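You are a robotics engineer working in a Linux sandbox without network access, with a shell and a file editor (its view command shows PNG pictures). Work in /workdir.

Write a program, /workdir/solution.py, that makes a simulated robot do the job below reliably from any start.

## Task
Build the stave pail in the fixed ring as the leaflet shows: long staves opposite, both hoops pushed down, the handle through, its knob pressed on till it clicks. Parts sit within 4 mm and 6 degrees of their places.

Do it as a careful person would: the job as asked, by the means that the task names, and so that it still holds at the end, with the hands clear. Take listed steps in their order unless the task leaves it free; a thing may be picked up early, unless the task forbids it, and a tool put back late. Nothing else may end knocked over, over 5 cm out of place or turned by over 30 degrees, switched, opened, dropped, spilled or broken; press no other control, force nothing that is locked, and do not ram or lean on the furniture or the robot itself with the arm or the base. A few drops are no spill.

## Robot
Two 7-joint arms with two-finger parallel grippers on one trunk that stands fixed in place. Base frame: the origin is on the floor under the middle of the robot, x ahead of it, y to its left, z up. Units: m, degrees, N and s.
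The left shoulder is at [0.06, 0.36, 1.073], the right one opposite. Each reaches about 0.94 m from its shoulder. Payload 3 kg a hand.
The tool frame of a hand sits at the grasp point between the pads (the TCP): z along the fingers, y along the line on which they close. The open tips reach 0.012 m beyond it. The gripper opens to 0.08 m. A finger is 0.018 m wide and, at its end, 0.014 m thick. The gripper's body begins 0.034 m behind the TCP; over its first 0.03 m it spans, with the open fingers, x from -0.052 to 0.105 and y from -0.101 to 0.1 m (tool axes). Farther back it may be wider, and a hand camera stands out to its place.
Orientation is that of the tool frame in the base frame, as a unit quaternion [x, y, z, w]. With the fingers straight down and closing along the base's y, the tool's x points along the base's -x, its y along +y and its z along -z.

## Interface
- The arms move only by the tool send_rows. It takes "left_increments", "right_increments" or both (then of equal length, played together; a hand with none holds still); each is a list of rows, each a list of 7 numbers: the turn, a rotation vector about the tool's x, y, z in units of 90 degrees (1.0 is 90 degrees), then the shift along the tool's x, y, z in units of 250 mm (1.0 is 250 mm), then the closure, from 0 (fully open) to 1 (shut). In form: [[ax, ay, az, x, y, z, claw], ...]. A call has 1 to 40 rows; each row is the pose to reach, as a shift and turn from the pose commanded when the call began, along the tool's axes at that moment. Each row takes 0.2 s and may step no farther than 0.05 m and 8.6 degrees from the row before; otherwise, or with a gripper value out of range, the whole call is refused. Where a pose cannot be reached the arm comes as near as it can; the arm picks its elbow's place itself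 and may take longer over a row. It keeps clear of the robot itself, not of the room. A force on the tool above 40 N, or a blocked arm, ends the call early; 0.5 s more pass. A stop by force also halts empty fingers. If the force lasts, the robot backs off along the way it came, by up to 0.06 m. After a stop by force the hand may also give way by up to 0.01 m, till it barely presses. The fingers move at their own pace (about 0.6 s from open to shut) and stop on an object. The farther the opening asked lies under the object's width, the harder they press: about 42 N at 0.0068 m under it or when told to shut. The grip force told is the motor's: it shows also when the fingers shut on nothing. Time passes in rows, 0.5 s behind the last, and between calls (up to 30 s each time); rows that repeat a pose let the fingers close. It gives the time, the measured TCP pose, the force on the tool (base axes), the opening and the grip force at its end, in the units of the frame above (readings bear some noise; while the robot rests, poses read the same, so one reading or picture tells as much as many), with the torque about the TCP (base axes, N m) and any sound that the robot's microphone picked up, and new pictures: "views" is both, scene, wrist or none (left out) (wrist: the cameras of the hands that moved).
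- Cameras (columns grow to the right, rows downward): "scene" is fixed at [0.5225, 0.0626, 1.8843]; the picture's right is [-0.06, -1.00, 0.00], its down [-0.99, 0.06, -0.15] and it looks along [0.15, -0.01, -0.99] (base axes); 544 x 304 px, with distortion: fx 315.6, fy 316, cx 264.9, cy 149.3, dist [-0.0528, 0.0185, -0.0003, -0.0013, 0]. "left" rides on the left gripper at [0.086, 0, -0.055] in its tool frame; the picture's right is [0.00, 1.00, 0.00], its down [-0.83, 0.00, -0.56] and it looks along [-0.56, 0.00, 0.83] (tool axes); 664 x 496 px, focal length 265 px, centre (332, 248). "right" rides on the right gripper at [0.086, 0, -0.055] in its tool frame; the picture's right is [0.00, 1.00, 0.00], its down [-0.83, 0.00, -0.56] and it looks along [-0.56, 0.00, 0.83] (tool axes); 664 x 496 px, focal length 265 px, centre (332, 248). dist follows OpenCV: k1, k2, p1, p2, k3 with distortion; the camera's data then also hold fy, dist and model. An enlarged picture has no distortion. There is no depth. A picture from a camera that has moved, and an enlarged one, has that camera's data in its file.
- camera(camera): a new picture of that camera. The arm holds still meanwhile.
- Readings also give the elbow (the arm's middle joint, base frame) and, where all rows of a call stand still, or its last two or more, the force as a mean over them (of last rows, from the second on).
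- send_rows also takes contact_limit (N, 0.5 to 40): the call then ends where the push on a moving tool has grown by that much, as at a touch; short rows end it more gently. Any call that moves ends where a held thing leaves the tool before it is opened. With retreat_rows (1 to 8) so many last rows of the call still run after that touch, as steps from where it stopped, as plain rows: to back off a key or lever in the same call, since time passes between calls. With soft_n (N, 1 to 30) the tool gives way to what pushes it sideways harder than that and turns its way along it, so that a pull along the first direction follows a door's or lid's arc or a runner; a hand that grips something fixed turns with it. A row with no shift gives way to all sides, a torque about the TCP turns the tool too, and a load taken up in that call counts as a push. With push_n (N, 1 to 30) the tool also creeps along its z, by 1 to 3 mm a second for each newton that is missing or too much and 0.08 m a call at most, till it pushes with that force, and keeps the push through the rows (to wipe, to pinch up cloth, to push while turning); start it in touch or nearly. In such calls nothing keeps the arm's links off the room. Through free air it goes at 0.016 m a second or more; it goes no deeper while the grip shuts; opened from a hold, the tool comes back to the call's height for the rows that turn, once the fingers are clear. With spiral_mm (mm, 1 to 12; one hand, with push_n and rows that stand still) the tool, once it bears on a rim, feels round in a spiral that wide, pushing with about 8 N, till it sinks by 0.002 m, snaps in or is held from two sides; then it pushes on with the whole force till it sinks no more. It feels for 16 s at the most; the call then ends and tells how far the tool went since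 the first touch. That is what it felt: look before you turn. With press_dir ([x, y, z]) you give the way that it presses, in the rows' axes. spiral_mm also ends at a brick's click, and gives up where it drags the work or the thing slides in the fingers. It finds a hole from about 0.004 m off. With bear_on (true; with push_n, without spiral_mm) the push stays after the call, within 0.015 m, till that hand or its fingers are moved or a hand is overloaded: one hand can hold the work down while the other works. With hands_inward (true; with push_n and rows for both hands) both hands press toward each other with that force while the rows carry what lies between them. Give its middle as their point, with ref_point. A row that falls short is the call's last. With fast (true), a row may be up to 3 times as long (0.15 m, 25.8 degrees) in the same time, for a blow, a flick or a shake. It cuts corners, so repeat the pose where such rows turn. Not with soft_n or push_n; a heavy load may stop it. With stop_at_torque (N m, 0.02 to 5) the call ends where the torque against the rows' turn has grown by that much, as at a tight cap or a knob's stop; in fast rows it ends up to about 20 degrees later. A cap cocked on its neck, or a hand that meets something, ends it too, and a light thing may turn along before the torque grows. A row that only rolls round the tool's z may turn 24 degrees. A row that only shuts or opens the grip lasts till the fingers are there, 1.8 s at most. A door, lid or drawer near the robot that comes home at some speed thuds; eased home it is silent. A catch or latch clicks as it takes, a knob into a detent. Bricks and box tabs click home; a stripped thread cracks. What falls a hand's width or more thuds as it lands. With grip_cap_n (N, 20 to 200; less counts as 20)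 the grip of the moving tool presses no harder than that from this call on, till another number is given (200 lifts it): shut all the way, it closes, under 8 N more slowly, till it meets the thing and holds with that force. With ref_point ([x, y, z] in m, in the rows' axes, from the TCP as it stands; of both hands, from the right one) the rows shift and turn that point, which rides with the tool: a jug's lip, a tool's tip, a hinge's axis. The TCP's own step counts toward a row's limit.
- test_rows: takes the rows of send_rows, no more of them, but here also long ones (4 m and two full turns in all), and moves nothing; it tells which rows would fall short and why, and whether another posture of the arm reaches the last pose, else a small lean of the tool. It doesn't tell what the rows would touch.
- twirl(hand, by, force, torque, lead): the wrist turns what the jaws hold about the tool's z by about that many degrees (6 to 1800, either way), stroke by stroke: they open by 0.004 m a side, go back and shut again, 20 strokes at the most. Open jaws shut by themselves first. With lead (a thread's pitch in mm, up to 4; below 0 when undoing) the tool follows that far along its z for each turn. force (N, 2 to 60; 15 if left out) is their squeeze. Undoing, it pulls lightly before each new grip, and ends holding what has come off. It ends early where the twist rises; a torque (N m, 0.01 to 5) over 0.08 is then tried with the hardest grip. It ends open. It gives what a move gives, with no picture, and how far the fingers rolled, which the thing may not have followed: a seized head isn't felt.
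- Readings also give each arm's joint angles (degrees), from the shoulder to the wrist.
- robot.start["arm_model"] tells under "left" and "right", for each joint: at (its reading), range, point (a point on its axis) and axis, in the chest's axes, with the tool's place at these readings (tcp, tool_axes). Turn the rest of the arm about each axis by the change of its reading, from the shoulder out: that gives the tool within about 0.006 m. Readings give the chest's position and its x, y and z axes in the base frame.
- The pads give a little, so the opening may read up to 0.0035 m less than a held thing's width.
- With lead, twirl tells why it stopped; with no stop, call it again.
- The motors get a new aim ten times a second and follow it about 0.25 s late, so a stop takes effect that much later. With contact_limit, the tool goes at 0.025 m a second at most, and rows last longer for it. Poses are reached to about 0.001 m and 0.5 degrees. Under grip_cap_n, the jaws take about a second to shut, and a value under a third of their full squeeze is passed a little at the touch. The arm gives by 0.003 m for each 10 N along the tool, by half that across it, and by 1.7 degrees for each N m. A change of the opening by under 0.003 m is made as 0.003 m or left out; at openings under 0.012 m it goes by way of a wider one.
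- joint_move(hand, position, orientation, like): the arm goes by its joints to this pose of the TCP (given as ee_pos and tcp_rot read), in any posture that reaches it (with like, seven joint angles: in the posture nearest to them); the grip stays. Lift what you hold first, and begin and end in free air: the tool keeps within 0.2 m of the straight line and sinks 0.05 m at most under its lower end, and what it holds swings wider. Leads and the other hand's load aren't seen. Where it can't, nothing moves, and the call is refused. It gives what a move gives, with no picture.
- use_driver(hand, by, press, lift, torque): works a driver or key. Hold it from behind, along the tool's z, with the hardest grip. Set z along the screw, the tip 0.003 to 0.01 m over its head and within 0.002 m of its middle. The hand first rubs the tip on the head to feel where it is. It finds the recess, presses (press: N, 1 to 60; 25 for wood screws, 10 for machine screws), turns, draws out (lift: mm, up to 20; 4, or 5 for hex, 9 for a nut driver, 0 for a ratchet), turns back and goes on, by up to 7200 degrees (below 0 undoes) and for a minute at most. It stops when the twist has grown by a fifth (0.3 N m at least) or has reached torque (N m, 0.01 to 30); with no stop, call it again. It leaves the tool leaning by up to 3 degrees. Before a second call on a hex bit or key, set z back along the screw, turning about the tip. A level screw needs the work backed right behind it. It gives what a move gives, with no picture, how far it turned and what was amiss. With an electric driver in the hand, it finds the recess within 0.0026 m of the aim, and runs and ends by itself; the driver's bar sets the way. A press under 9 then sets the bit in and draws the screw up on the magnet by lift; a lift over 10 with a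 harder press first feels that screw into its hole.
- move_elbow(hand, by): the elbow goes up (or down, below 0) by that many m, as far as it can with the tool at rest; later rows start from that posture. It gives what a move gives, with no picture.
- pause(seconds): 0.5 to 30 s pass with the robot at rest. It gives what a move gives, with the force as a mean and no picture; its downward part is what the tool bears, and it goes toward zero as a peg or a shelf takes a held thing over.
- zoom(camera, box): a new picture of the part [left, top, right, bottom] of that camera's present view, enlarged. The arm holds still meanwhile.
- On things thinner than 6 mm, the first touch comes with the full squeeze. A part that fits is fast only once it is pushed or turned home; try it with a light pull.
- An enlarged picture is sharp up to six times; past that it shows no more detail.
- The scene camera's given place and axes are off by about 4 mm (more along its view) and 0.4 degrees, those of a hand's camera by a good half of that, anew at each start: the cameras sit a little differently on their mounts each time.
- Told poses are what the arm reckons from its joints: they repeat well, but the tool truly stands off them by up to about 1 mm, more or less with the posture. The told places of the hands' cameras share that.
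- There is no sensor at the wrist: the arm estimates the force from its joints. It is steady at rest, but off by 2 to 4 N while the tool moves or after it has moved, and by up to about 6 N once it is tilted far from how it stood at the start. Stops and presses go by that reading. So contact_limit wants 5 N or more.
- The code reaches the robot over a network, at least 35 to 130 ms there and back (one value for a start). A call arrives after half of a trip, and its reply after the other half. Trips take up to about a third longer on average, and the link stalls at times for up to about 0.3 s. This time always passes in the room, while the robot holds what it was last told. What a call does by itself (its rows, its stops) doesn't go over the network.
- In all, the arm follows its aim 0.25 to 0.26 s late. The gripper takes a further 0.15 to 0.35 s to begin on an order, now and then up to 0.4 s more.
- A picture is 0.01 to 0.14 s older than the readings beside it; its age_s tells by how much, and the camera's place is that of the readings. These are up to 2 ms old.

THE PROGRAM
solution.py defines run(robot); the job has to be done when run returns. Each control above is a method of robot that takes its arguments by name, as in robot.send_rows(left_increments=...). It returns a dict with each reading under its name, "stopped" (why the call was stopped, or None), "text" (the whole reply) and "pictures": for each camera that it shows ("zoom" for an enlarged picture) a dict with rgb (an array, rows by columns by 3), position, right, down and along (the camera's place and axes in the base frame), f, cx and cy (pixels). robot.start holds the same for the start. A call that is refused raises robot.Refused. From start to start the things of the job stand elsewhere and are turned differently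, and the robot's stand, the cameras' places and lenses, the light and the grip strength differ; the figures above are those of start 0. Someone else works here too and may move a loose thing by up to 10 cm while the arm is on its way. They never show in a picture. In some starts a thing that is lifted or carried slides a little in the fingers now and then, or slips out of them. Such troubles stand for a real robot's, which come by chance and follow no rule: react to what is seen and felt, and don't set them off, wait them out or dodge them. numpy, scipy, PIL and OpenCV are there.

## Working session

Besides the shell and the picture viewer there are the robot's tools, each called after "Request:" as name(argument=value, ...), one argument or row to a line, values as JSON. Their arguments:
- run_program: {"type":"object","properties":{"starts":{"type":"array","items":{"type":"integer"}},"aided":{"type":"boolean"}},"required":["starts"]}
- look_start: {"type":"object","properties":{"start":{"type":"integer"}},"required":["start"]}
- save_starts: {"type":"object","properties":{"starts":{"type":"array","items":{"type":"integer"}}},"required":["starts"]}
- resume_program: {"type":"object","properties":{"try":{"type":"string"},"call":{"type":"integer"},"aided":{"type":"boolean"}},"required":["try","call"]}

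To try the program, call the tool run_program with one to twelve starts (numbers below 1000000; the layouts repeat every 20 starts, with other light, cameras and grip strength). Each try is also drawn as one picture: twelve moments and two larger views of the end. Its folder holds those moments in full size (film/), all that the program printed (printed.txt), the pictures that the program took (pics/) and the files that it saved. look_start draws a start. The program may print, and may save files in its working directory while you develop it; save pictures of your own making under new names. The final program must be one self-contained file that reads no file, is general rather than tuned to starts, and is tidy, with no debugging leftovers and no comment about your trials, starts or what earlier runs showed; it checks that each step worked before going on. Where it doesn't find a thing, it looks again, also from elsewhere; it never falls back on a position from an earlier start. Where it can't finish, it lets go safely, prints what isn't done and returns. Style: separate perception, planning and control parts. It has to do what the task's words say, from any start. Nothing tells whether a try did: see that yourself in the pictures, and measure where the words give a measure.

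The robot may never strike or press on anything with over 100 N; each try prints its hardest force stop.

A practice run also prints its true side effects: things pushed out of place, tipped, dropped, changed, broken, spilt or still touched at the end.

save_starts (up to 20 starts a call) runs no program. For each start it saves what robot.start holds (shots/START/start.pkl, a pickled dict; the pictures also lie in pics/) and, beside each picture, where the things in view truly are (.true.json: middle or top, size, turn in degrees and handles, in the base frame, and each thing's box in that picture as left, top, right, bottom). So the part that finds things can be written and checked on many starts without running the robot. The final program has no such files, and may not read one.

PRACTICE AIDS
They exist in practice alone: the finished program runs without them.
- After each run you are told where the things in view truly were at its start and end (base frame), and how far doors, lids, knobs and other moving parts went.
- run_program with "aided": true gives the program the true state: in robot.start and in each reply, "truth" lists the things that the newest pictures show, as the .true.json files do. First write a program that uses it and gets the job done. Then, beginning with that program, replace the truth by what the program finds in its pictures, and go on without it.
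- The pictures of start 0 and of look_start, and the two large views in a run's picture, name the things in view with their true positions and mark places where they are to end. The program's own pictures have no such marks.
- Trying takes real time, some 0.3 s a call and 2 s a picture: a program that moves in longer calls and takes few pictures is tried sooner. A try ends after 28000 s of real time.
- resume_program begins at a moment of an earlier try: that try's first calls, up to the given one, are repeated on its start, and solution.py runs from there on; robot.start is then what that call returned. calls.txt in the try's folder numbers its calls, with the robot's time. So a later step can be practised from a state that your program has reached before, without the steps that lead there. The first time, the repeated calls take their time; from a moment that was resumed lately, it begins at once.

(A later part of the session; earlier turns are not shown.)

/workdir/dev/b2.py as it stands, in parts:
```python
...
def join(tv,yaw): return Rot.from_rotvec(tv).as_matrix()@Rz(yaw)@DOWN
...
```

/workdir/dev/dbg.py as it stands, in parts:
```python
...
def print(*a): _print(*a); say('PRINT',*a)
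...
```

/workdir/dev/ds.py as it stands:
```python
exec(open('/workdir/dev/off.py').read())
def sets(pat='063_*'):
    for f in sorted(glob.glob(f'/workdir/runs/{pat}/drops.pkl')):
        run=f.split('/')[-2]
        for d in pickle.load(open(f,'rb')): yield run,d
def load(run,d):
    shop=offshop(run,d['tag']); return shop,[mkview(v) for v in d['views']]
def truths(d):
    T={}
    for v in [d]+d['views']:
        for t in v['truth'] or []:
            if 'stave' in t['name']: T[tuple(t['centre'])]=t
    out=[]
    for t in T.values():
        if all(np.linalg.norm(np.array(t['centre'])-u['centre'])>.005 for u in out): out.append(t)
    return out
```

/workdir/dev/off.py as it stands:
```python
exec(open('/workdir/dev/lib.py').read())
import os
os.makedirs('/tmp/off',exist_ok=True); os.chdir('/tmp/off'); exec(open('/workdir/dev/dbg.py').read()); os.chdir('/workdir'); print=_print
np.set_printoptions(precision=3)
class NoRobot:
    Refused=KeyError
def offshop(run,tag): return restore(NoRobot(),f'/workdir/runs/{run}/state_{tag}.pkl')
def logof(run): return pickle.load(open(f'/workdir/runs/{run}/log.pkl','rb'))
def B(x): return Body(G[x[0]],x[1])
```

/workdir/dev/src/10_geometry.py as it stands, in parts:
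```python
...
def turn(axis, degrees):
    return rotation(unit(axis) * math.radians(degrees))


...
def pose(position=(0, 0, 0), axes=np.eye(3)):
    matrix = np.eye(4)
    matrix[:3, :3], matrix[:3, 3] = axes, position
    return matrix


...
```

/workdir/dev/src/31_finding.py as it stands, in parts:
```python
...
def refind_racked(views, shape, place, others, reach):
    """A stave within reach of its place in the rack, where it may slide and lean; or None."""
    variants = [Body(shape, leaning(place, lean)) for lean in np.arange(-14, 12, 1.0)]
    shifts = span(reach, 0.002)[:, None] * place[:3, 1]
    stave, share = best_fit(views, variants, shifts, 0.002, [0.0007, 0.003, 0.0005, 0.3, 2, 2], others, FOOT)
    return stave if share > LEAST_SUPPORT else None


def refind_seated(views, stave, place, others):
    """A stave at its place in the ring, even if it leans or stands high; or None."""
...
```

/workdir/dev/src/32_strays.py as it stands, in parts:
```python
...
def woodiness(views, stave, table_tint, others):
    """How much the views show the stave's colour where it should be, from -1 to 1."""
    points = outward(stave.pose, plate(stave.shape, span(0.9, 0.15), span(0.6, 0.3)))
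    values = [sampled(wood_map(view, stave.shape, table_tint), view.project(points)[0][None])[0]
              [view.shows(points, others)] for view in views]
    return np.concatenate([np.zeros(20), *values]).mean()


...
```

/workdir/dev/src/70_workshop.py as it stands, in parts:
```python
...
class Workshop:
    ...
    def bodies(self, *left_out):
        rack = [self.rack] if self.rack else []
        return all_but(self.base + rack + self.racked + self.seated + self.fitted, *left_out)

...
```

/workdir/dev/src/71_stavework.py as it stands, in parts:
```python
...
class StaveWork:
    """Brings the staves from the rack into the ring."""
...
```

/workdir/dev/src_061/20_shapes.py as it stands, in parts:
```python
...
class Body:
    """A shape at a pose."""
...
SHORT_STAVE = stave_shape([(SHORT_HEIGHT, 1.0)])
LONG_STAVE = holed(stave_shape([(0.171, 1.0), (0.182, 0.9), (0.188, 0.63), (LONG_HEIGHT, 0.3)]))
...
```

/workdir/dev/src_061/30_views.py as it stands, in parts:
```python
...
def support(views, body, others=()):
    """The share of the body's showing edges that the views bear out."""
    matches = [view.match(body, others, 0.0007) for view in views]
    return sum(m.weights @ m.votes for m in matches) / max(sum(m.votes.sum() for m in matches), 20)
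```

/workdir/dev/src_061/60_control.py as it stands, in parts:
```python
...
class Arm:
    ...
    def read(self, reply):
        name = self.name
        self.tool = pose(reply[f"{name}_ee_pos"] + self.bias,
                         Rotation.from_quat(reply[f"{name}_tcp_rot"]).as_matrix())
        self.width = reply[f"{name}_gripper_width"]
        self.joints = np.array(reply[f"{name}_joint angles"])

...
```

```bash
cd /workdir; cat > dev/t15.py <<'E'
exec(open('/workdir/dev/ds.py').read())
from multiprocessing import Pool
cv2.setNumThreads(1)
S=list(sets())
def one(k):
    run,d=S[k]; shop,V=load(run,d); T=truths(d); out=[]
    def err(b): return min([np.linalg.norm(np.array(t['centre'])-b.middle-d['off']) for t in T if ('long' in t['name'])==(b.shape is LONG_STAVE) and t['tilt']<25]+[1])*1e3
    shop.racked=[b for b in shop.racked if err(b)<15]; shop.seated=[b for b in shop.seated if err(b)<25]
    for s in offshop(run,'0').racked:
        o=[b for b in shop.bodies() if np.linalg.norm(b.middle-s.middle)>.02]; b=refind_racked(V,s.shape,s.pose,o,.012)
        out.append(('R',err(s)<15,b and err(b)<4,b and support(V,b,o),b and woodiness(V,b,shop.tint,o)))
    for deg in StaveWork.LONG_PLACES+StaveWork.SHORT_PLACES:
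        p=shop.pail@pose(axes=turn(Z,deg)); s=Body(LONG_STAVE if abs(deg)==90 else SHORT_STAVE,p); o=[b for b in shop.bodies() if b in shop.base or np.linalg.norm(b.middle-s.middle)>.02]
        if err(s)>25 and (k+deg//36)%3: continue
        b=refind_seated(V,s,p,o); out.append(('S',err(s)<25,b and err(b)<4,b and support(V,b,o),b and woodiness(V,b,shop.tint,o)))
    return out
if __name__=='__main__':
    R=sum(Pool(2).map(one,range(len(S)),1),[])
    for kind in 'RS':
        for there in (1,0):
            r=[x for x in R if x[0]==kind and x[1]==there]; f=[x for x in r if x[3]]
            print(kind,there,len(r),'none',len(r)-len(f),'bad',sum(not x[2] for x in f))
            f.sort(key=lambda x:x[3]*(1 if there else -1)); print('  ',' '.join('%.2f/%.1f%s'%(x[3],x[4],'' if x[2] else '*') for x in f[:16]))
            if f: print('   wood',np.percentile([x[4] for x in f],[0,10,50,90,100]))
E
OMP_NUM_THREADS=1 OPENBLAS_NUM_THREADS=1 python3 dev/t15.py
```

```text
R 1 125 none 0 bad 0
   0.62/-0.6 0.63/-0.3 0.64/-0.1 0.64/-0.2 0.65/-0.2 0.66/-0.1 0.66/0.4 0.68/-0.1 0.68/-0.0 0.68/0.9 0.68/-0.6 0.69/-0.1 0.70/-0.5 0.70/-0.0 0.70/0.1 0.70/0.2
   wood [-0.583 -0.146  0.208  0.607  0.91 ]
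R 0 85 none 61 bad 24
   0.51/-0.8* 0.50/-0.8* 0.50/-0.8* 0.49/-0.7* 0.46/-0.9* 0.45/-0.9* 0.45/-0.9* 0.45/-0.9* 0.45/0.5* 0.44/-0.9* 0.44/-0.8* 0.44/-0.8* 0.43/-0.8* 0.42/-0.8* 0.42/-0.9* 0.41/-0.8*
   wood [-0.899 -0.873 -0.812 -0.664  0.511]
S 1 29 none 0 bad 0
   0.58/0.3 0.66/-0.4 0.68/-0.3 0.69/-0.1 0.71/-0.0 0.71/0.7 0.71/-0.6 0.72/-0.6 0.72/0.8 0.73/0.8 0.73/-0.3 0.73/-0.0 0.73/0.8 0.73/0.8 0.74/-0.4 0.74/0.9
   wood [-0.706 -0.621 -0.299  0.821  0.851]
S 0 60 none 52 bad 8
   0.42/-0.5* 0.40/-0.9* 0.39/0.0* 0.38/-0.9* 0.38/-0.8* 0.37/-0.7* 0.37/-0.8* 0.36/-0.4*
   wood [-0.882 -0.871 -0.74  -0.28   0.037]
```

```bash
cd /workdir; wc -l dev/src/*; cat dev/src/00_head.py dev/src/10_geometry.py dev/src/20_shapes.py
```

```text
    30 dev/src/00_head.py
   118 dev/src/10_geometry.py
   245 dev/src/20_shapes.py
   199 dev/src/30_views.py
   303 dev/src/31_finding.py
    95 dev/src/32_strays.py
   220 dev/src/40_routes.py
   171 dev/src/41_staves.py
   174 dev/src/42_loose.py
   146 dev/src/60_control.py
   251 dev/src/70_workshop.py
   307 dev/src/71_stavework.py
    91 dev/src/72_hoopwork.py
   210 dev/src/73_handlework.py
    30 dev/src/80_run.py
  2590 total
"""Builds the stave pail: ten staves, two hoops, the handle and its knob.

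The file has five parts: geometry, the parts' shapes, perception, planning and control.
The job at its end strings them together. Lengths are in metres, forces in newtons,
and a pose is a 4 x 4 matrix.
"""
import contextlib
import itertools
import math
from dataclasses import dataclass

import cv2
import numpy as np
from scipy.optimize import least_squares
from scipy.spatial import ConvexHull
from scipy.spatial.transform import Rotation


class Trouble(Exception):
    """A step did not work out; it may be tried again."""


class NoWay(Trouble):
    """The hand cannot get there."""


class Slipped(Trouble):
    """The held thing has left the fingers."""


# ======================================================================================
# Geometry
# ======================================================================================

X, Y, Z = np.eye(3)


def unit(vectors):
    vectors = np.asarray(vectors, float)
    return vectors / np.maximum(np.linalg.norm(vectors, axis=-1, keepdims=True), 1e-12)


def dot(first, second):
    return np.sum(first * second, axis=-1)


def rotation(vector):
    """The rotation matrix of a rotation vector in radians."""
    return cv2.Rodrigues(np.array(vector, float))[0]


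def turn(axis, degrees):
    return rotation(unit(axis) * math.radians(degrees))


def frame(z, y):
    """Axes with the given z, and with their y as near to the given one as can be."""
    z = unit(z)
    y = unit(y - z * dot(y, z))
    return np.column_stack([np.cross(y, z), y, z])


def pose(position=(0, 0, 0), axes=np.eye(3)):
    matrix = np.eye(4)
    matrix[:3, :3], matrix[:3, 3] = axes, position
    return matrix


def inverse(matrix):
    return pose(-matrix[:3, 3] @ matrix[:3, :3], matrix[:3, :3].T)


def outward(matrix, points):
    """Points given in a pose's own axes, as seen from outside."""
    return np.asarray(points) @ matrix[:3, :3].T + matrix[:3, 3]


def inward(matrix, points):
    """Outside points in a pose's own axes."""
    return (np.asarray(points) - matrix[:3, 3]) @ matrix[:3, :3]


def shifted(matrix, shift):
    return pose(matrix[:3, 3] + shift, matrix[:3, :3])


def backed(matrix, distance):
    """The pose drawn back along its own z."""
    return shifted(matrix, -distance * matrix[:3, 2])


def twisted(matrix, change, pivot=(0, 0, 0)):
    """The pose shifted by change[:3] and turned by change[3:] about a pivot, in its own axes."""
    axes = rotation(change[3:])
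    return matrix @ pose(pivot - axes @ pivot + change[:3], axes)


def apart(first, second):
    """The distance and the angle in degrees between two poses."""
    cosine = (np.trace(first[:3, :3].T @ second[:3, :3]) - 1) / 2
    return (np.linalg.norm(first[:3, 3] - second[:3, 3]),
            math.degrees(math.acos(np.clip(cosine, -1, 1))))


def angle(first, second):
    """The angle in degrees between two directions."""
    return np.degrees(np.arccos(np.clip(dot(unit(first), unit(second)), -1, 1)))


def azimuth(vector):
    return math.degrees(math.atan2(vector[1], vector[0]))


def wrapped(degrees, about=0.0, period=360.0):
    return (degrees - about + period / 2) % period - period / 2 + about


def line(start, goal, step, degrees=5.0):
    """Evenly spaced poses from just after start up to goal."""
    distance, swing = apart(start, goal)
    count = max(1, math.ceil(max(distance / step, swing / degrees)))
    vector = Rotation.from_matrix(start[:3, :3].T @ goal[:3, :3]).as_rotvec()
    return [pose(start[:3, 3] + share * (goal[:3, 3] - start[:3, 3]),
                 start[:3, :3] @ rotation(share * vector))
            for share in np.arange(1, count + 1) / count]


def grid(*axes):
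    """All combinations of the given values, one to a row."""
    return np.stack(np.meshgrid(*axes, indexing="ij"), -1).reshape(-1, len(axes)).astype(float)


def span(reach, step):
    """Values from -reach to reach."""
    count = math.ceil(reach / step - 1e-9)
    return np.arange(-count, count + 1) * step


def padded(points, margin):
    """The corners of a cube round each of the points."""
    return (np.reshape(points, (-1, 1, 3)) + grid(*[(-margin, margin)] * 3)).reshape(-1, 3)


def chained(start, goals, step):
    """Evenly spaced poses through one goal after another."""
    return [between for first, second in zip([start, *goals], goals) for between in line(first, second, step)]


# ======================================================================================
# Shapes of the parts and of the hand
# ======================================================================================

class Shape:
    """A solid made of convex pieces, each given by its corners.

    Its edges are sampled as `points` with their `tangents` and the `normals` of the two faces
    that meet there. Samples of one edge err together, so the longer it is, the less are their
    `votes`. `cloud` holds points all over the solid's edges, for measuring gaps.
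    """

    def __init__(self, pieces, spacing=0.004):
        hulls = [ConvexHull(corners) for corners in pieces]
        faces = [np.unique(hull.equations.round(7), axis=0) for hull in hulls]
        self.planes = np.tile([0.0, 0.0, 0.0, -1.0], (len(faces), max(map(len, faces)), 1))
        for index, planes in enumerate(faces):
            self.planes[index, :len(planes)] = planes
        owners, points, tangents, normals, votes = map(np.array, zip(*(
            (index, *sample) for index, hull in enumerate(hulls)
            for sample in self._edge_samples(hull, spacing))))
        depths = self._piece_distances(points)
        depths[np.arange(len(points)), owners] = 1.0
        bare = depths.min(axis=1) > 1e-4
        self.points, self.tangents, self.normals = points[bare], tangents[bare], normals[bare]
        self.votes = votes[bare]
        self.sharp = dot(self.normals[:, 0], self.normals[:, 1]) < math.cos(math.radians(30))
        cloud = np.concatenate([*pieces, points])
        self.cloud = cloud[np.unique(np.round(cloud / 0.004), axis=0, return_index=True)[1]]
        self.middle = (cloud.min(axis=0) + cloud.max(axis=0)) / 2
        self.radius = np.linalg.norm(cloud - self.middle, axis=1).max()

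    @staticmethod
    def _edge_samples(hull, spacing):
        for facet, neighbours in enumerate(hull.neighbors):
            for corner, other in enumerate(neighbours):
                normals = hull.equations[[facet, other], :3]
                if other < facet or normals[0] @ normals[1] > 0.9995:
                    continue
                start, end = hull.points[np.delete(hull.simplices[facet], corner)]
                count = max(1, round(np.linalg.norm(end - start) / spacing))
                for share in (np.arange(count) + 0.5) / count:
                    yield start + share * (end - start), unit(end - start), normals, 5 / (4 + count)

    def add_outline(self, points, normal):
        """Adds a closed line that shows on a face, such as the rim of a hole."""
        self.points = np.r_[self.points, points]
        self.tangents = np.r_[self.tangents, unit(np.roll(points, -1, axis=0) - np.roll(points, 1, axis=0))]
        self.normals = np.r_[self.normals, np.tile(normal, (len(points), 2, 1))]
        self.votes = np.r_[self.votes, np.full(len(points), 0.7)]
        self.sharp = np.r_[self.sharp, np.full(len(points), True)]

    def _plane_distances(self, points):
        flat = self.planes.reshape(-1, 4)
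        return (points @ flat[:, :3].T + flat[:, 3]).reshape(len(points), *self.planes.shape[:2])

    def _piece_distances(self, points):
        return self._plane_distances(points).max(axis=2)

    def distance(self, points):
        """How far each point lies outside the solid at least; negative inside."""
        return self._piece_distances(points).min(axis=1)

    def hides(self, eye, points, growth=-2e-4):
        """Which points the solid, grown by so much, hides from the eye."""
        here = self._plane_distances(points) - growth
        there = self._plane_distances(eye[None]) - growth
        crossing = here / np.where(here == there, 1e-12, here - there)
        enters = np.where(here > 0, np.where(there > 0, 2.0, crossing), 0.0).max(axis=2)
        leaves = np.where((here <= 0) & (there > 0), crossing, 1.0).min(axis=2)
        return (enters < leaves).any(axis=1)


@dataclass(eq=False)
class Body:
    """A shape at a pose."""
    shape: Shape
    pose: np.ndarray

    @property
    def middle(self):
        return outward(self.pose, self.shape.middle)

    @property
    def cloud(self):
        return outward(self.pose, self.shape.cloud)

    def distance(self, points):
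        return self.shape.distance(inward(self.pose, points))


def all_but(bodies, *left_out):
    return [body for body in bodies if body not in left_out]


def revolved(profile, degrees):
    """The points of a (radius, height) profile, turned to each of the angles about z."""
    return np.array([[radius * math.cos(a), radius * math.sin(a), height]
                     for a in np.radians(degrees) for radius, height in profile])


def lathed(*profiles, sides=24):
    return Shape([revolved(profile, np.arange(sides) * 360 / sides) for profile in profiles], 0.003)


def annulus(profile, sides=60):
    return Shape([revolved(profile, np.array([k, k + 1]) * 360 / sides) for k in range(sides)], 0.01)


# The pail's frame has its origin on the axis, under the bottom. A stave's own frame is that of
# the pail when the stave stands at azimuth 0, so its x points outward.
STAVE_COUNT = 10
STAVE_SPAN = 360 / STAVE_COUNT
TAPER = math.tan(math.radians(3))
STAVE_UP, STAVE_OUT = unit([-TAPER, 0, 1]), unit([1, 0, TAPER])
SHORT_HEIGHT, LONG_HEIGHT = 0.125, 0.19
HOLE_HEIGHT, HOLE_RADIUS = 0.165, 0.007
LEDGES = (0.028, 0.092)
BOTTOM_THICKNESS, BOTTOM_APOTHEM = 0.012, 0.075
RING_FOOT, RING_TOP, RING_RADIUS = -0.015, 0.016, 0.103
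FOOT = np.array([0.079, 0.0, 0.008])
RACK_FLOOR, RACK_HEIGHT = 0.008, 0.031


def inner_radius(height):
    return 0.06965 - TAPER * height


def outer_radius(height, ledges=len(LEDGES)):
    """The radius of a stave's outer face, above so many of its ledges."""
    return 0.08425 - TAPER * height - 0.00215 * ledges


def mid_wall(height):
    return (inner_radius(height) + outer_radius(height)) / 2


def stave_shape(crown):
    """A stave whose top is given as (height, share of the full width) levels."""
    def section(height, ledges, share=1.0, inner=None):
        inner = inner or inner_radius(height)
        half = (STAVE_SPAN / 2 - 0.2) * share
        side = inner * math.tan(math.radians(half))
        return np.vstack([[[inner, -side, height], [inner, side, height]],
                          revolved([(outer_radius(height, ledges), height)],
                                   np.linspace(-half, half, 5))])

    tongue = [section(h, 0, 0.97, BOTTOM_APOTHEM + 0.0005) for h in (0, BOTTOM_THICKNESS)]
    lower = [section(h, 0) for h in (BOTTOM_THICKNESS, LEDGES[0])]
    middle = [section(h, 1) for h in LEDGES]
    upper = [section(LEDGES[1], 2)] + [section(h, 2, share) for h, share in crown]
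    return Shape([np.vstack(piece) for piece in (tongue, lower, middle, upper)], 0.003)


def holed(stave):
    """The stave with the rims of the handle's hole on both its faces."""
    turns = np.radians(np.arange(0, 360, 18))
    ys, zs = HOLE_RADIUS * np.cos(turns), HOLE_HEIGHT + HOLE_RADIUS * np.sin(turns)
    stave.add_outline(np.column_stack([inner_radius(zs), ys, zs]), -STAVE_OUT)
    stave.add_outline(np.column_stack([np.sqrt(outer_radius(zs) ** 2 - ys ** 2), ys, zs]), STAVE_OUT)
    return stave


def hoop_shape(radius, height, ledge, wall=0.0022):
    """A hoop of this radius at the middle of its wall, with its origin at the lower rim."""
    shape = annulus(list(itertools.product((radius - wall / 2, radius + wall / 2), (0, height))))
    shape.wall_radius, shape.height, shape.ledge = radius, height, ledge
    return shape


def hoop_seat(shape, pail):
    return pail @ pose(shape.ledge * Z)


SHORT_STAVE = stave_shape([(SHORT_HEIGHT, 1.0)])
LONG_STAVE = holed(stave_shape([(0.171, 1.0), (0.182, 0.9), (0.188, 0.63), (LONG_HEIGHT, 0.3)]))
BROAD_HOOP = hoop_shape(0.0824, 0.018, LEDGES[0])
NARROW_HOOP = hoop_shape(0.0769, 0.012, LEDGES[1])
RING = annulus([(0.0848, RING_FOOT), (RING_RADIUS, RING_FOOT), (RING_RADIUS, RING_TOP),
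                (0.0867, RING_TOP), (0.0848, RING_TOP - 0.002)])
BOTTOM = Shape([revolved([(BOTTOM_APOTHEM / math.cos(math.radians(STAVE_SPAN / 2)), height)
                          for height in (0, BOTTOM_THICKNESS)],
                         np.arange(STAVE_COUNT) * STAVE_SPAN)])
RING_DISC = lathed([(RING_RADIUS, RING_FOOT), (RING_RADIUS, RING_TOP)])
RACK = Shape([grid((-0.123, 0.123), (-0.125, 0.125), (0, RACK_HEIGHT))])

# The handle's origin is at its tip, the knob's at the mouth of its hole; z is their axis.
ROD_RADIUS, ROD_LENGTH, HEAD_RADIUS = 0.006, 0.16, 0.011
KNOB_DEPTH, REST_HEIGHT = 0.012, 0.018
KNOB_PROFILE = np.array([(0.0085, 0), (HEAD_RADIUS, 0.003), (HEAD_RADIUS, 0.015), (0.007, 0.02)])
KNOB = lathed(KNOB_PROFILE)
HANDLE = lathed([(0.003, 0), (ROD_RADIUS, 0.003), (ROD_RADIUS, ROD_LENGTH)], KNOB_PROFILE + [0, ROD_LENGTH])
HANDLE.sharp[:] = False

# The hand in its tool frame, as (lowest corner, highest corner) boxes. A finger's boxes count y
# from its pad.
FULL_OPENING, FINGERTIP = 0.08, 0.012
WRIST_RADIUS, WRIST_BULGE = 0.06, 0.075
PALM_BOXES = np.array([
    [(-0.019, -0.102, -0.11), (0.019, 0.102, -0.034)],
    [(-0.026, -0.07, -0.11), (0.026, 0.07, -0.055)],
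    [(-0.032, -0.04, -0.11), (0.032, 0.04, -0.075)],
    [(-0.052, -0.019, -0.085), (-0.02, 0.019, -0.046)],
    [(0.072, -0.014, -0.086), (0.11, 0.014, -0.05)],
    [(0.02, -0.006, -0.1), (0.08, 0.006, -0.068)],
    [(-0.044, -0.044, -0.3), (0.044, 0.044, -0.1)]])
FINGER_BOXES = np.array([
    [(-0.009, 0, -0.008), (0.009, 0.014, FINGERTIP)],
    [(-0.0105, 0, -0.018), (0.0105, 0.02, -0.008)],
    [(-0.011, 0, -0.034), (0.011, 0.026, -0.018)]])


def finger_boxes(opening):
    boxes = FINGER_BOXES + Y * opening / 2
    return np.concatenate([boxes, np.sort(boxes * [1, -1, 1], axis=1)])


def hand_boxes(opening):
    return np.concatenate([PALM_BOXES, finger_boxes(opening)])


def hand_distance(tool, opening, points):
    """How far each point is from the hand; negative inside."""
    boxes = hand_boxes(opening)
    beyond = (np.abs(inward(tool, points)[:, None] - boxes.mean(axis=1))
              - (boxes[:, 1] - boxes[:, 0]) / 2)
    return (np.linalg.norm(np.maximum(beyond, 0), axis=2)
            + np.minimum(beyond.max(axis=2), 0)).min(axis=1)


def hand_cloud(opening, spacing=0.014):
    """Points on the hand's surface, in the tool frame."""
    clouds = []
    for low, high in hand_boxes(opening):
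        points = grid(*(np.linspace(a, b, math.ceil((b - a) / spacing) + 1)
                        for a, b in zip(low, high)))
        clouds.append(points[(np.isclose(points, low) | np.isclose(points, high)).any(axis=1)])
    cloud = np.concatenate(clouds)
    return cloud[hand_distance(np.eye(4), opening, cloud) > -1e-4]


def finger_shape(opening):
    return Shape([grid(*box.T) for box in finger_boxes(opening)], 1.0)
```

```bash
cd /workdir; cat dev/src/30_views.py dev/src/32_strays.py
```

```text
# ======================================================================================
# Perception: laying shapes over the edges in pictures
# ======================================================================================

def camera_pose(picture):
    """The camera's told pose: x to the picture's right, y downward, z along the view."""
    return pose(picture["position"], frame(picture["along"], np.array(picture["down"])))


def sampled(image, pixels):
    """The image's channels at (column, row) places of shape (n, m, 2); zero outside it."""
    pixels = np.asarray(pixels, np.float32)
    return np.concatenate([cv2.remap(image, part, None, cv2.INTER_LINEAR)
                           for part in np.array_split(pixels, len(pixels) // 30000 + 1)])


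class View:
    """A picture with its camera's pose, and the fingers in front of the lens if there are any."""

    def __init__(self, picture, camera, fingers=None):
        rgb = np.ascontiguousarray(picture["rgb"], np.uint8)
        self.focal = np.array([picture["f"], picture.get("fy", picture["f"])])
        self.centre = np.array([picture["cx"], picture["cy"]]) - 0.5
        if np.any(picture.get("dist", 0)):
            matrix = np.vstack([np.column_stack([np.diag(self.focal), self.centre]), Z])
            rgb = cv2.undistort(rgb, matrix, np.array(picture["dist"]))
        self.size = np.array(rgb.shape[1::-1])
        self.pose, self.fingers = camera, fingers
        self.lab = cv2.cvtColor(rgb.astype(np.float32) / 255, cv2.COLOR_RGB2Lab)
        smooth = cv2.GaussianBlur(self.lab, (0, 0), 1.0)
        self.slopes = [cv2.Sobel(smooth, -1, dx, 1 - dx, scale=1 / 8) for dx in (1, 0)]
        self._grains = {}

    def project(self, points):
        """The pixels of points, and the size of a pixel there."""
        local = inward(self.pose, points)
        depths = np.maximum(local[..., 2:], 0.01)
        return self.centre + self.focal * local[..., :2] / depths, depths[..., 0] / self.focal[0]

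    def shows(self, points, others=()):
        """Which points lie in the picture with nothing in front of them."""
        pixels = self.project(points)[0]
        seen = np.all((pixels > 3) & (pixels < self.size - 4), axis=1)
        blockers = [(body, -2e-4) for body in others]
        if self.fingers:
            seen &= (inward(self.pose, points) @ [0, 1, -0.8]) < 0
            blockers.append((self.fingers, 0.001))
        eye = self.pose[:3, 3]
        for body, growth in blockers:
            ahead = body.middle - eye
            near = seen & (np.linalg.norm(np.cross(unit(points - eye), ahead), axis=1)
                           < body.shape.radius + 0.004)
            if near.any():
                seen[near] = ~body.shape.hides(inward(body.pose, eye),
                                               inward(body.pose, points[near]), growth)
        return seen

    def edges_of(self, body, others=()):
        """The indices of the body's edge samples that should show here."""
        shape = body.shape
        rays = unit(inward(body.pose, self.pose[:3, 3]) - shape.points)
        facing = dot(shape.normals, rays[:, None]) > 0
        showing = (facing[:, 0] != facing[:, 1]) | (shape.sharp & facing.all(axis=1))
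        indices = np.flatnonzero(showing & (np.abs(dot(rays, shape.tangents)) < 0.97))
        return indices[self.shows(outward(body.pose, shape.points[indices]), [body, *others])]

    def normals_of(self, body, indices):
        """The pixels of edge samples, the directions across the edges, and the pixel size."""
        points = outward(body.pose, body.shape.points[indices])
        pixels, scales = self.project(points)
        ahead = self.project(points + 1e-4 * body.shape.tangents[indices] @ body.pose[:3, :3].T)[0]
        return pixels, unit(ahead - pixels)[:, ::-1] * [1, -1], scales

    def tint(self):
        """The colours with their brightness taken out."""
        return cv2.GaussianBlur(self.lab[..., 1:] / (self.lab[..., :1] + 16), (0, 0), 0.7)

    def foreground(self, table_tint):
        """From 0 where the picture has the table's colour to 1 where it has another."""
        along = self.tint() @ unit(table_tint).astype(np.float32) / np.linalg.norm(table_tint)
        return np.clip((0.65 - along) / 0.3, 0, 1).astype(np.float32)

    def grain(self, blur):
        """How clearly the edges run one way, as a vector at twice their angle."""
        level = round(math.log2(blur) * 2)
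        if level not in self._grains:
            across, down = self.slopes
            xx, yy, xy = dot(across, across), dot(down, down), dot(across, down)
            grain = np.dstack([xx - yy, 2 * xy]) / (xx + yy + 2.5 ** 2)[..., None]
            self._grains[level] = cv2.GaussianBlur(grain, (0, 0), 2 ** (level / 2))
        return self._grains[level]

    def match(self, body, others, reach):
        """For the body's showing edge samples, the picture's likeliest edge within reach."""
        indices = self.edges_of(body, others)
        if not len(indices):
            return Matches(self, *(np.zeros(s) for s in ((0, 3), (0, 2), (0, 2), 0, 0, 0)))
        pixels, normals, scales = self.normals_of(body, indices)
        reaches = np.maximum(reach / scales, 1.5)[:, None]
        offsets = span(reaches.max() + 1, 0.5)
        places = pixels[:, None] + offsets[:, None] * normals[:, None]
        across, down = (sampled(slope, places) for slope in self.slopes)
        nx, ny = normals.T[..., None, None]
        strengths = (np.linalg.norm(across * nx + down * ny, axis=2)
                     - 0.7 * np.linalg.norm(down * nx - across * ny, axis=2))
        before, middle, after = strengths[:, :-2], strengths[:, 1:-1], strengths[:, 2:]
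        offsets = offsets[1:-1]
        peaks = (middle >= before) & (middle > after) & (middle > 0.5) & (np.abs(offsets) <= reaches)
        merits = peaks * np.sqrt(np.maximum(middle, 0)) * np.exp(-(offsets / reaches) ** 2)
        best = np.arange(len(indices)), merits.argmax(axis=1)
        bend = np.minimum(before[best] - 2 * middle[best] + after[best], -1e-6)
        found = offsets[best[1]] + np.clip(0.25 * (before[best] - after[best]) / bend, -0.25, 0.25)
        weights = peaks[best] * middle[best] ** 2 / (middle[best] ** 2 + 1.5 ** 2)
        return Matches(self, body.shape.points[indices], pixels + found[:, None] * normals,
                       normals, scales, weights, body.shape.votes[indices])


@dataclass
class Matches:
    """Points of a shape, with the edges in a view that they should lie on."""
    view: View
    points: np.ndarray
    pixels: np.ndarray
    normals: np.ndarray
    scales: np.ndarray
    weights: np.ndarray
    votes: np.ndarray

    def misses(self, body_pose):
        """How far the points lie beside their edges, in metres, with the shape at that pose."""
        pixels = self.view.project(outward(body_pose, self.points))[0]
        return dot(pixels - self.pixels, self.normals) * self.scales


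def search(views, body, shifts, step, others=(), samples=90):
    """How well the edges in the views bear the body out, for each shift of it: -1 to 1."""
    total, count = np.zeros(len(shifts)), 0
    centred = Body(body.shape, shifted(body.pose, shifts.mean(axis=0)))
    for view in views:
        indices = view.edges_of(centred, others)
        indices = indices[::len(indices) // samples + 1]
        if len(indices) < 8:
            continue
        _, normals, scales = view.normals_of(centred, indices)
        doubled = np.column_stack([normals[:, 0] ** 2 - normals[:, 1] ** 2, 2 * normals.prod(axis=1)])
        grain = view.grain(max(0.4 * step / scales.mean(), 0.5))
        points = outward(body.pose, body.shape.points[indices])
        votes = body.shape.votes[indices] / body.shape.votes.mean()
        total += dot(sampled(grain, view.project(points + shifts[:, None])[0]), doubled) @ votes
        count += votes.sum()
    return total / max(count, 0.3 * samples)


def align(pairs_at, slack, others, reach):
    """The parameters that lay bodies best over their views.

    pairs_at(parameters) lists (view, body) pairs. The parameters are expected to be zero,
    give or take their slack.
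    """
    slack = np.asarray(slack, float)
    free = np.diag(slack)[:, slack > 0]
    state = np.zeros(free.shape[1])
    for width in np.maximum(reach * np.array([1, 1, 0.6, 0.4, 0.25, 0.15]), 0.0007):
        matches = [view.match(body, others, width) for view, body in pairs_at(free @ state)]
        weights = np.concatenate([m.weights * m.votes for m in matches])
        noise = np.maximum(np.concatenate([m.scales for m in matches]) * 0.6, 0.3 * width)

        def misses(trial):
            return np.concatenate([m.misses(body.pose) for m, (_, body)
                                   in zip(matches, pairs_at(free @ trial))]) / noise

        errors = misses(state)
        slopes = np.array([misses(state + 0.01 * d) - errors for d in np.eye(len(state))]) / 0.01
        step = np.zeros(len(state))
        for _ in range(4):
            trust = 0.6 * weights / (1 + (errors + step @ slopes) ** 2)
            step = -np.linalg.solve((slopes * trust) @ slopes.T + np.eye(len(state)),
                                    slopes @ (trust * errors) + state)
        state += step
    return free @ state


def fit(views, body, slack, others=(), pivot=None, reach=0.003):
    """The body where the views show it. The slack is in its own axes, in metres and degrees."""
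    pivot = body.shape.middle if pivot is None else pivot

    def moved(change):
        return Body(body.shape, twisted(body.pose, change, pivot))

    return moved(align(lambda change: [(view, moved(change)) for view in views],
                       np.r_[slack[:3], np.radians(slack[3:])], others, reach))


def support(views, body, others=()):
    """The share of the body's showing edges that the views bear out."""
    matches = [view.match(body, others, 0.0007) for view in views]
    return sum(m.weights @ m.votes for m in matches) / max(sum(m.votes.sum() for m in matches), 20)


# ======================================================================================
# Perception: staves that have fallen
# ======================================================================================

def plate(shape, lengths, widths):
    """Points in a stave's wall at the given shares of its half length and half width."""
    along, across = grid(lengths, widths).T
    heights = shape.middle[2] * (1 + along)
    return np.column_stack([mid_wall(heights) + 0.001, across * 0.31 * outer_radius(heights, 1), heights])


def wood_map(view, shape, table_tint, known=()):
    """From -1 to 1, how much each pixel has the colour of such a stave; 0 on known staves and fingers."""
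    red, yellow = np.moveaxis(view.tint(), -1, 0)
    if shape is LONG_STAVE:
        likeness = (red - 0.35 * yellow - 0.04) / 0.08
    else:
        lightness = view.lab[..., 0] - 30 * yellow - 150 * np.maximum(red - 0.35 * yellow, 0)
        lightness = lightness * view.foreground(table_tint)
        likeness = cv2.morphologyEx((lightness / np.percentile(lightness, 95) - 0.6) / 0.2,
                                    cv2.MORPH_OPEN, np.ones((5, 5)))
    likeness = np.clip(2 * likeness - 1, -1, 1)
    sides = view.fingers.shape.cloud[:, 1] > 0
    for cloud in (view.fingers.cloud[sides], view.fingers.cloud[~sides], *(body.cloud for body in known)):
        cv2.fillConvexPoly(likeness, cv2.convexHull(view.project(cloud)[0].astype(np.int32)), 0)
    return likeness


def woodiness(views, stave, table_tint, others):
    """How much the views show the stave's colour where it should be, from -1 to 1."""
    points = outward(stave.pose, plate(stave.shape, span(0.9, 0.15), span(0.6, 0.3)))
    values = [sampled(wood_map(view, stave.shape, table_tint), view.project(points)[0][None])[0]
              [view.shows(points, others)] for view in views]
    return np.concatenate([np.zeros(20), *values]).mean()


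def stray_candidates(views, shape, table_tint, known, region, count):
    """Rough poses at which the views show a plate of the stave's size and colour, the best first."""
    random = np.random.default_rng(0)
    maps = [cv2.GaussianBlur(wood_map(view, shape, table_tint, known), (0, 0), 1.5) for view in views]
    rim = 1 + 0.009 / shape.middle[2]
    inside = plate(shape, span(0.9, 0.3), span(0.7, 0.7))
    outside = np.r_[plate(shape, span(0.8, 0.4), (-1.4, 1.4)), plate(shape, (-rim, rim), span(0.6, 0.6))]
    weights = np.r_[np.full(len(inside), 1 / len(inside)), np.full(len(outside), -0.6 / len(outside))]
    sides = [plate(shape, span(0.8, 0.4), [way]) for way in (-1, 1)] + [plate(shape, [way], span(0.8, 0.4))
                                                                        for way in (-1, 1)]
    points = np.concatenate([inside, outside, *sides]) - shape.middle

    def merits(middles, axes):
        places = (points @ np.swapaxes(axes, 1, 2) + middles[:, None]).astype(np.float32)
        total = 0.0
        for view, wood in zip(views, maps):
            pixels = view.project(places)[0]
            edges = pixels[:, len(weights):].reshape(len(pixels), len(sides), -1, 2)
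            way = unit(edges[:, :, -1] - edges[:, :, 0])
            doubled = np.stack([way[..., 1] ** 2 - way[..., 0] ** 2, -2 * way.prod(axis=-1)], axis=-1)
            grain = sampled(view.grain(2.0), pixels[:, len(weights):]).reshape(edges.shape).mean(axis=2)
            total += sampled(wood, pixels[:, :len(weights)]) @ weights + 2 * dot(grain, doubled).mean(axis=1)
        return total / len(views) - 100 * shortfall(places[:, :len(inside), 2].min(axis=1), region[0, 2])

    cells = grid(*(np.arange(low, high, 0.008) for low, high in region.T))
    standing_out = sum(sampled(cv2.GaussianBlur(wood, (0, 0), 4) - 0.6 * cv2.GaussianBlur(wood, (0, 0), 25),
                               view.project(cells[:, None])[0])[:, 0] for view, wood in zip(views, maps))
    middles = random.choice(cells[np.argsort(-standing_out)[:3000]], 40000)
    normals, lengthwise = random.normal(size=(2, len(middles), 3)) * [[[1, 1, 2]], [[1, 1, 0.6]]]
    lengthwise = unit(lengthwise)
    across = unit(np.cross(lengthwise, normals))
    axes = np.stack([np.cross(across, lengthwise), across, lengthwise], axis=-1)
    for spread, keep in zip(np.geomspace(1, 0.12, 7), (400, 200, 100, 60, 40, 40, 40)):
        order = np.argsort(-merits(middles, axes))
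        best_of_cell = np.unique(np.floor(middles[order] / 0.02), axis=0, return_index=True)[1]
        chosen = np.repeat(order[np.sort(best_of_cell)[:keep]], 8000 // keep)
        noise = spread * random.normal(size=(len(chosen), 6)) * [0.006, 0.006, 0.012, 0.15, 0.15, 0.35]
        noise[::8000 // keep] = 0
        middles = middles[chosen] + np.einsum("nij,nj->ni", axes[chosen], noise[:, :3])
        axes = axes[chosen] @ Rotation.from_rotvec(noise[:, 3:]).as_matrix()
    found = []
    for index in np.argsort(-merits(middles, axes)):
        if len(found) < count and all(np.linalg.norm(middles[index] - other.middle) > 0.025 for other in found):
            found.append(centred(shape, axes[index], middles[index, 2], middles[index]))
    return found


def refit_stray(views, stave, others):
    """The stave fitted to the views, whichever way round it lies, and its support."""
    middle = stave.shape.middle
    fitted = []
    for flip in (0 * X, math.pi * X, math.pi * Y, math.pi * Z):
        body = Body(stave.shape, twisted(stave.pose, np.r_[0, 0, 0, flip], middle))
        for reach in (0.005, 0.002):
            body = fit(views, body, [0.003, 0.003, 0.003, 3, 3, 8], others, reach=reach)
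        fitted.append((body, support(views, body, others)))
    return max(fitted, key=lambda item: item[1])
```

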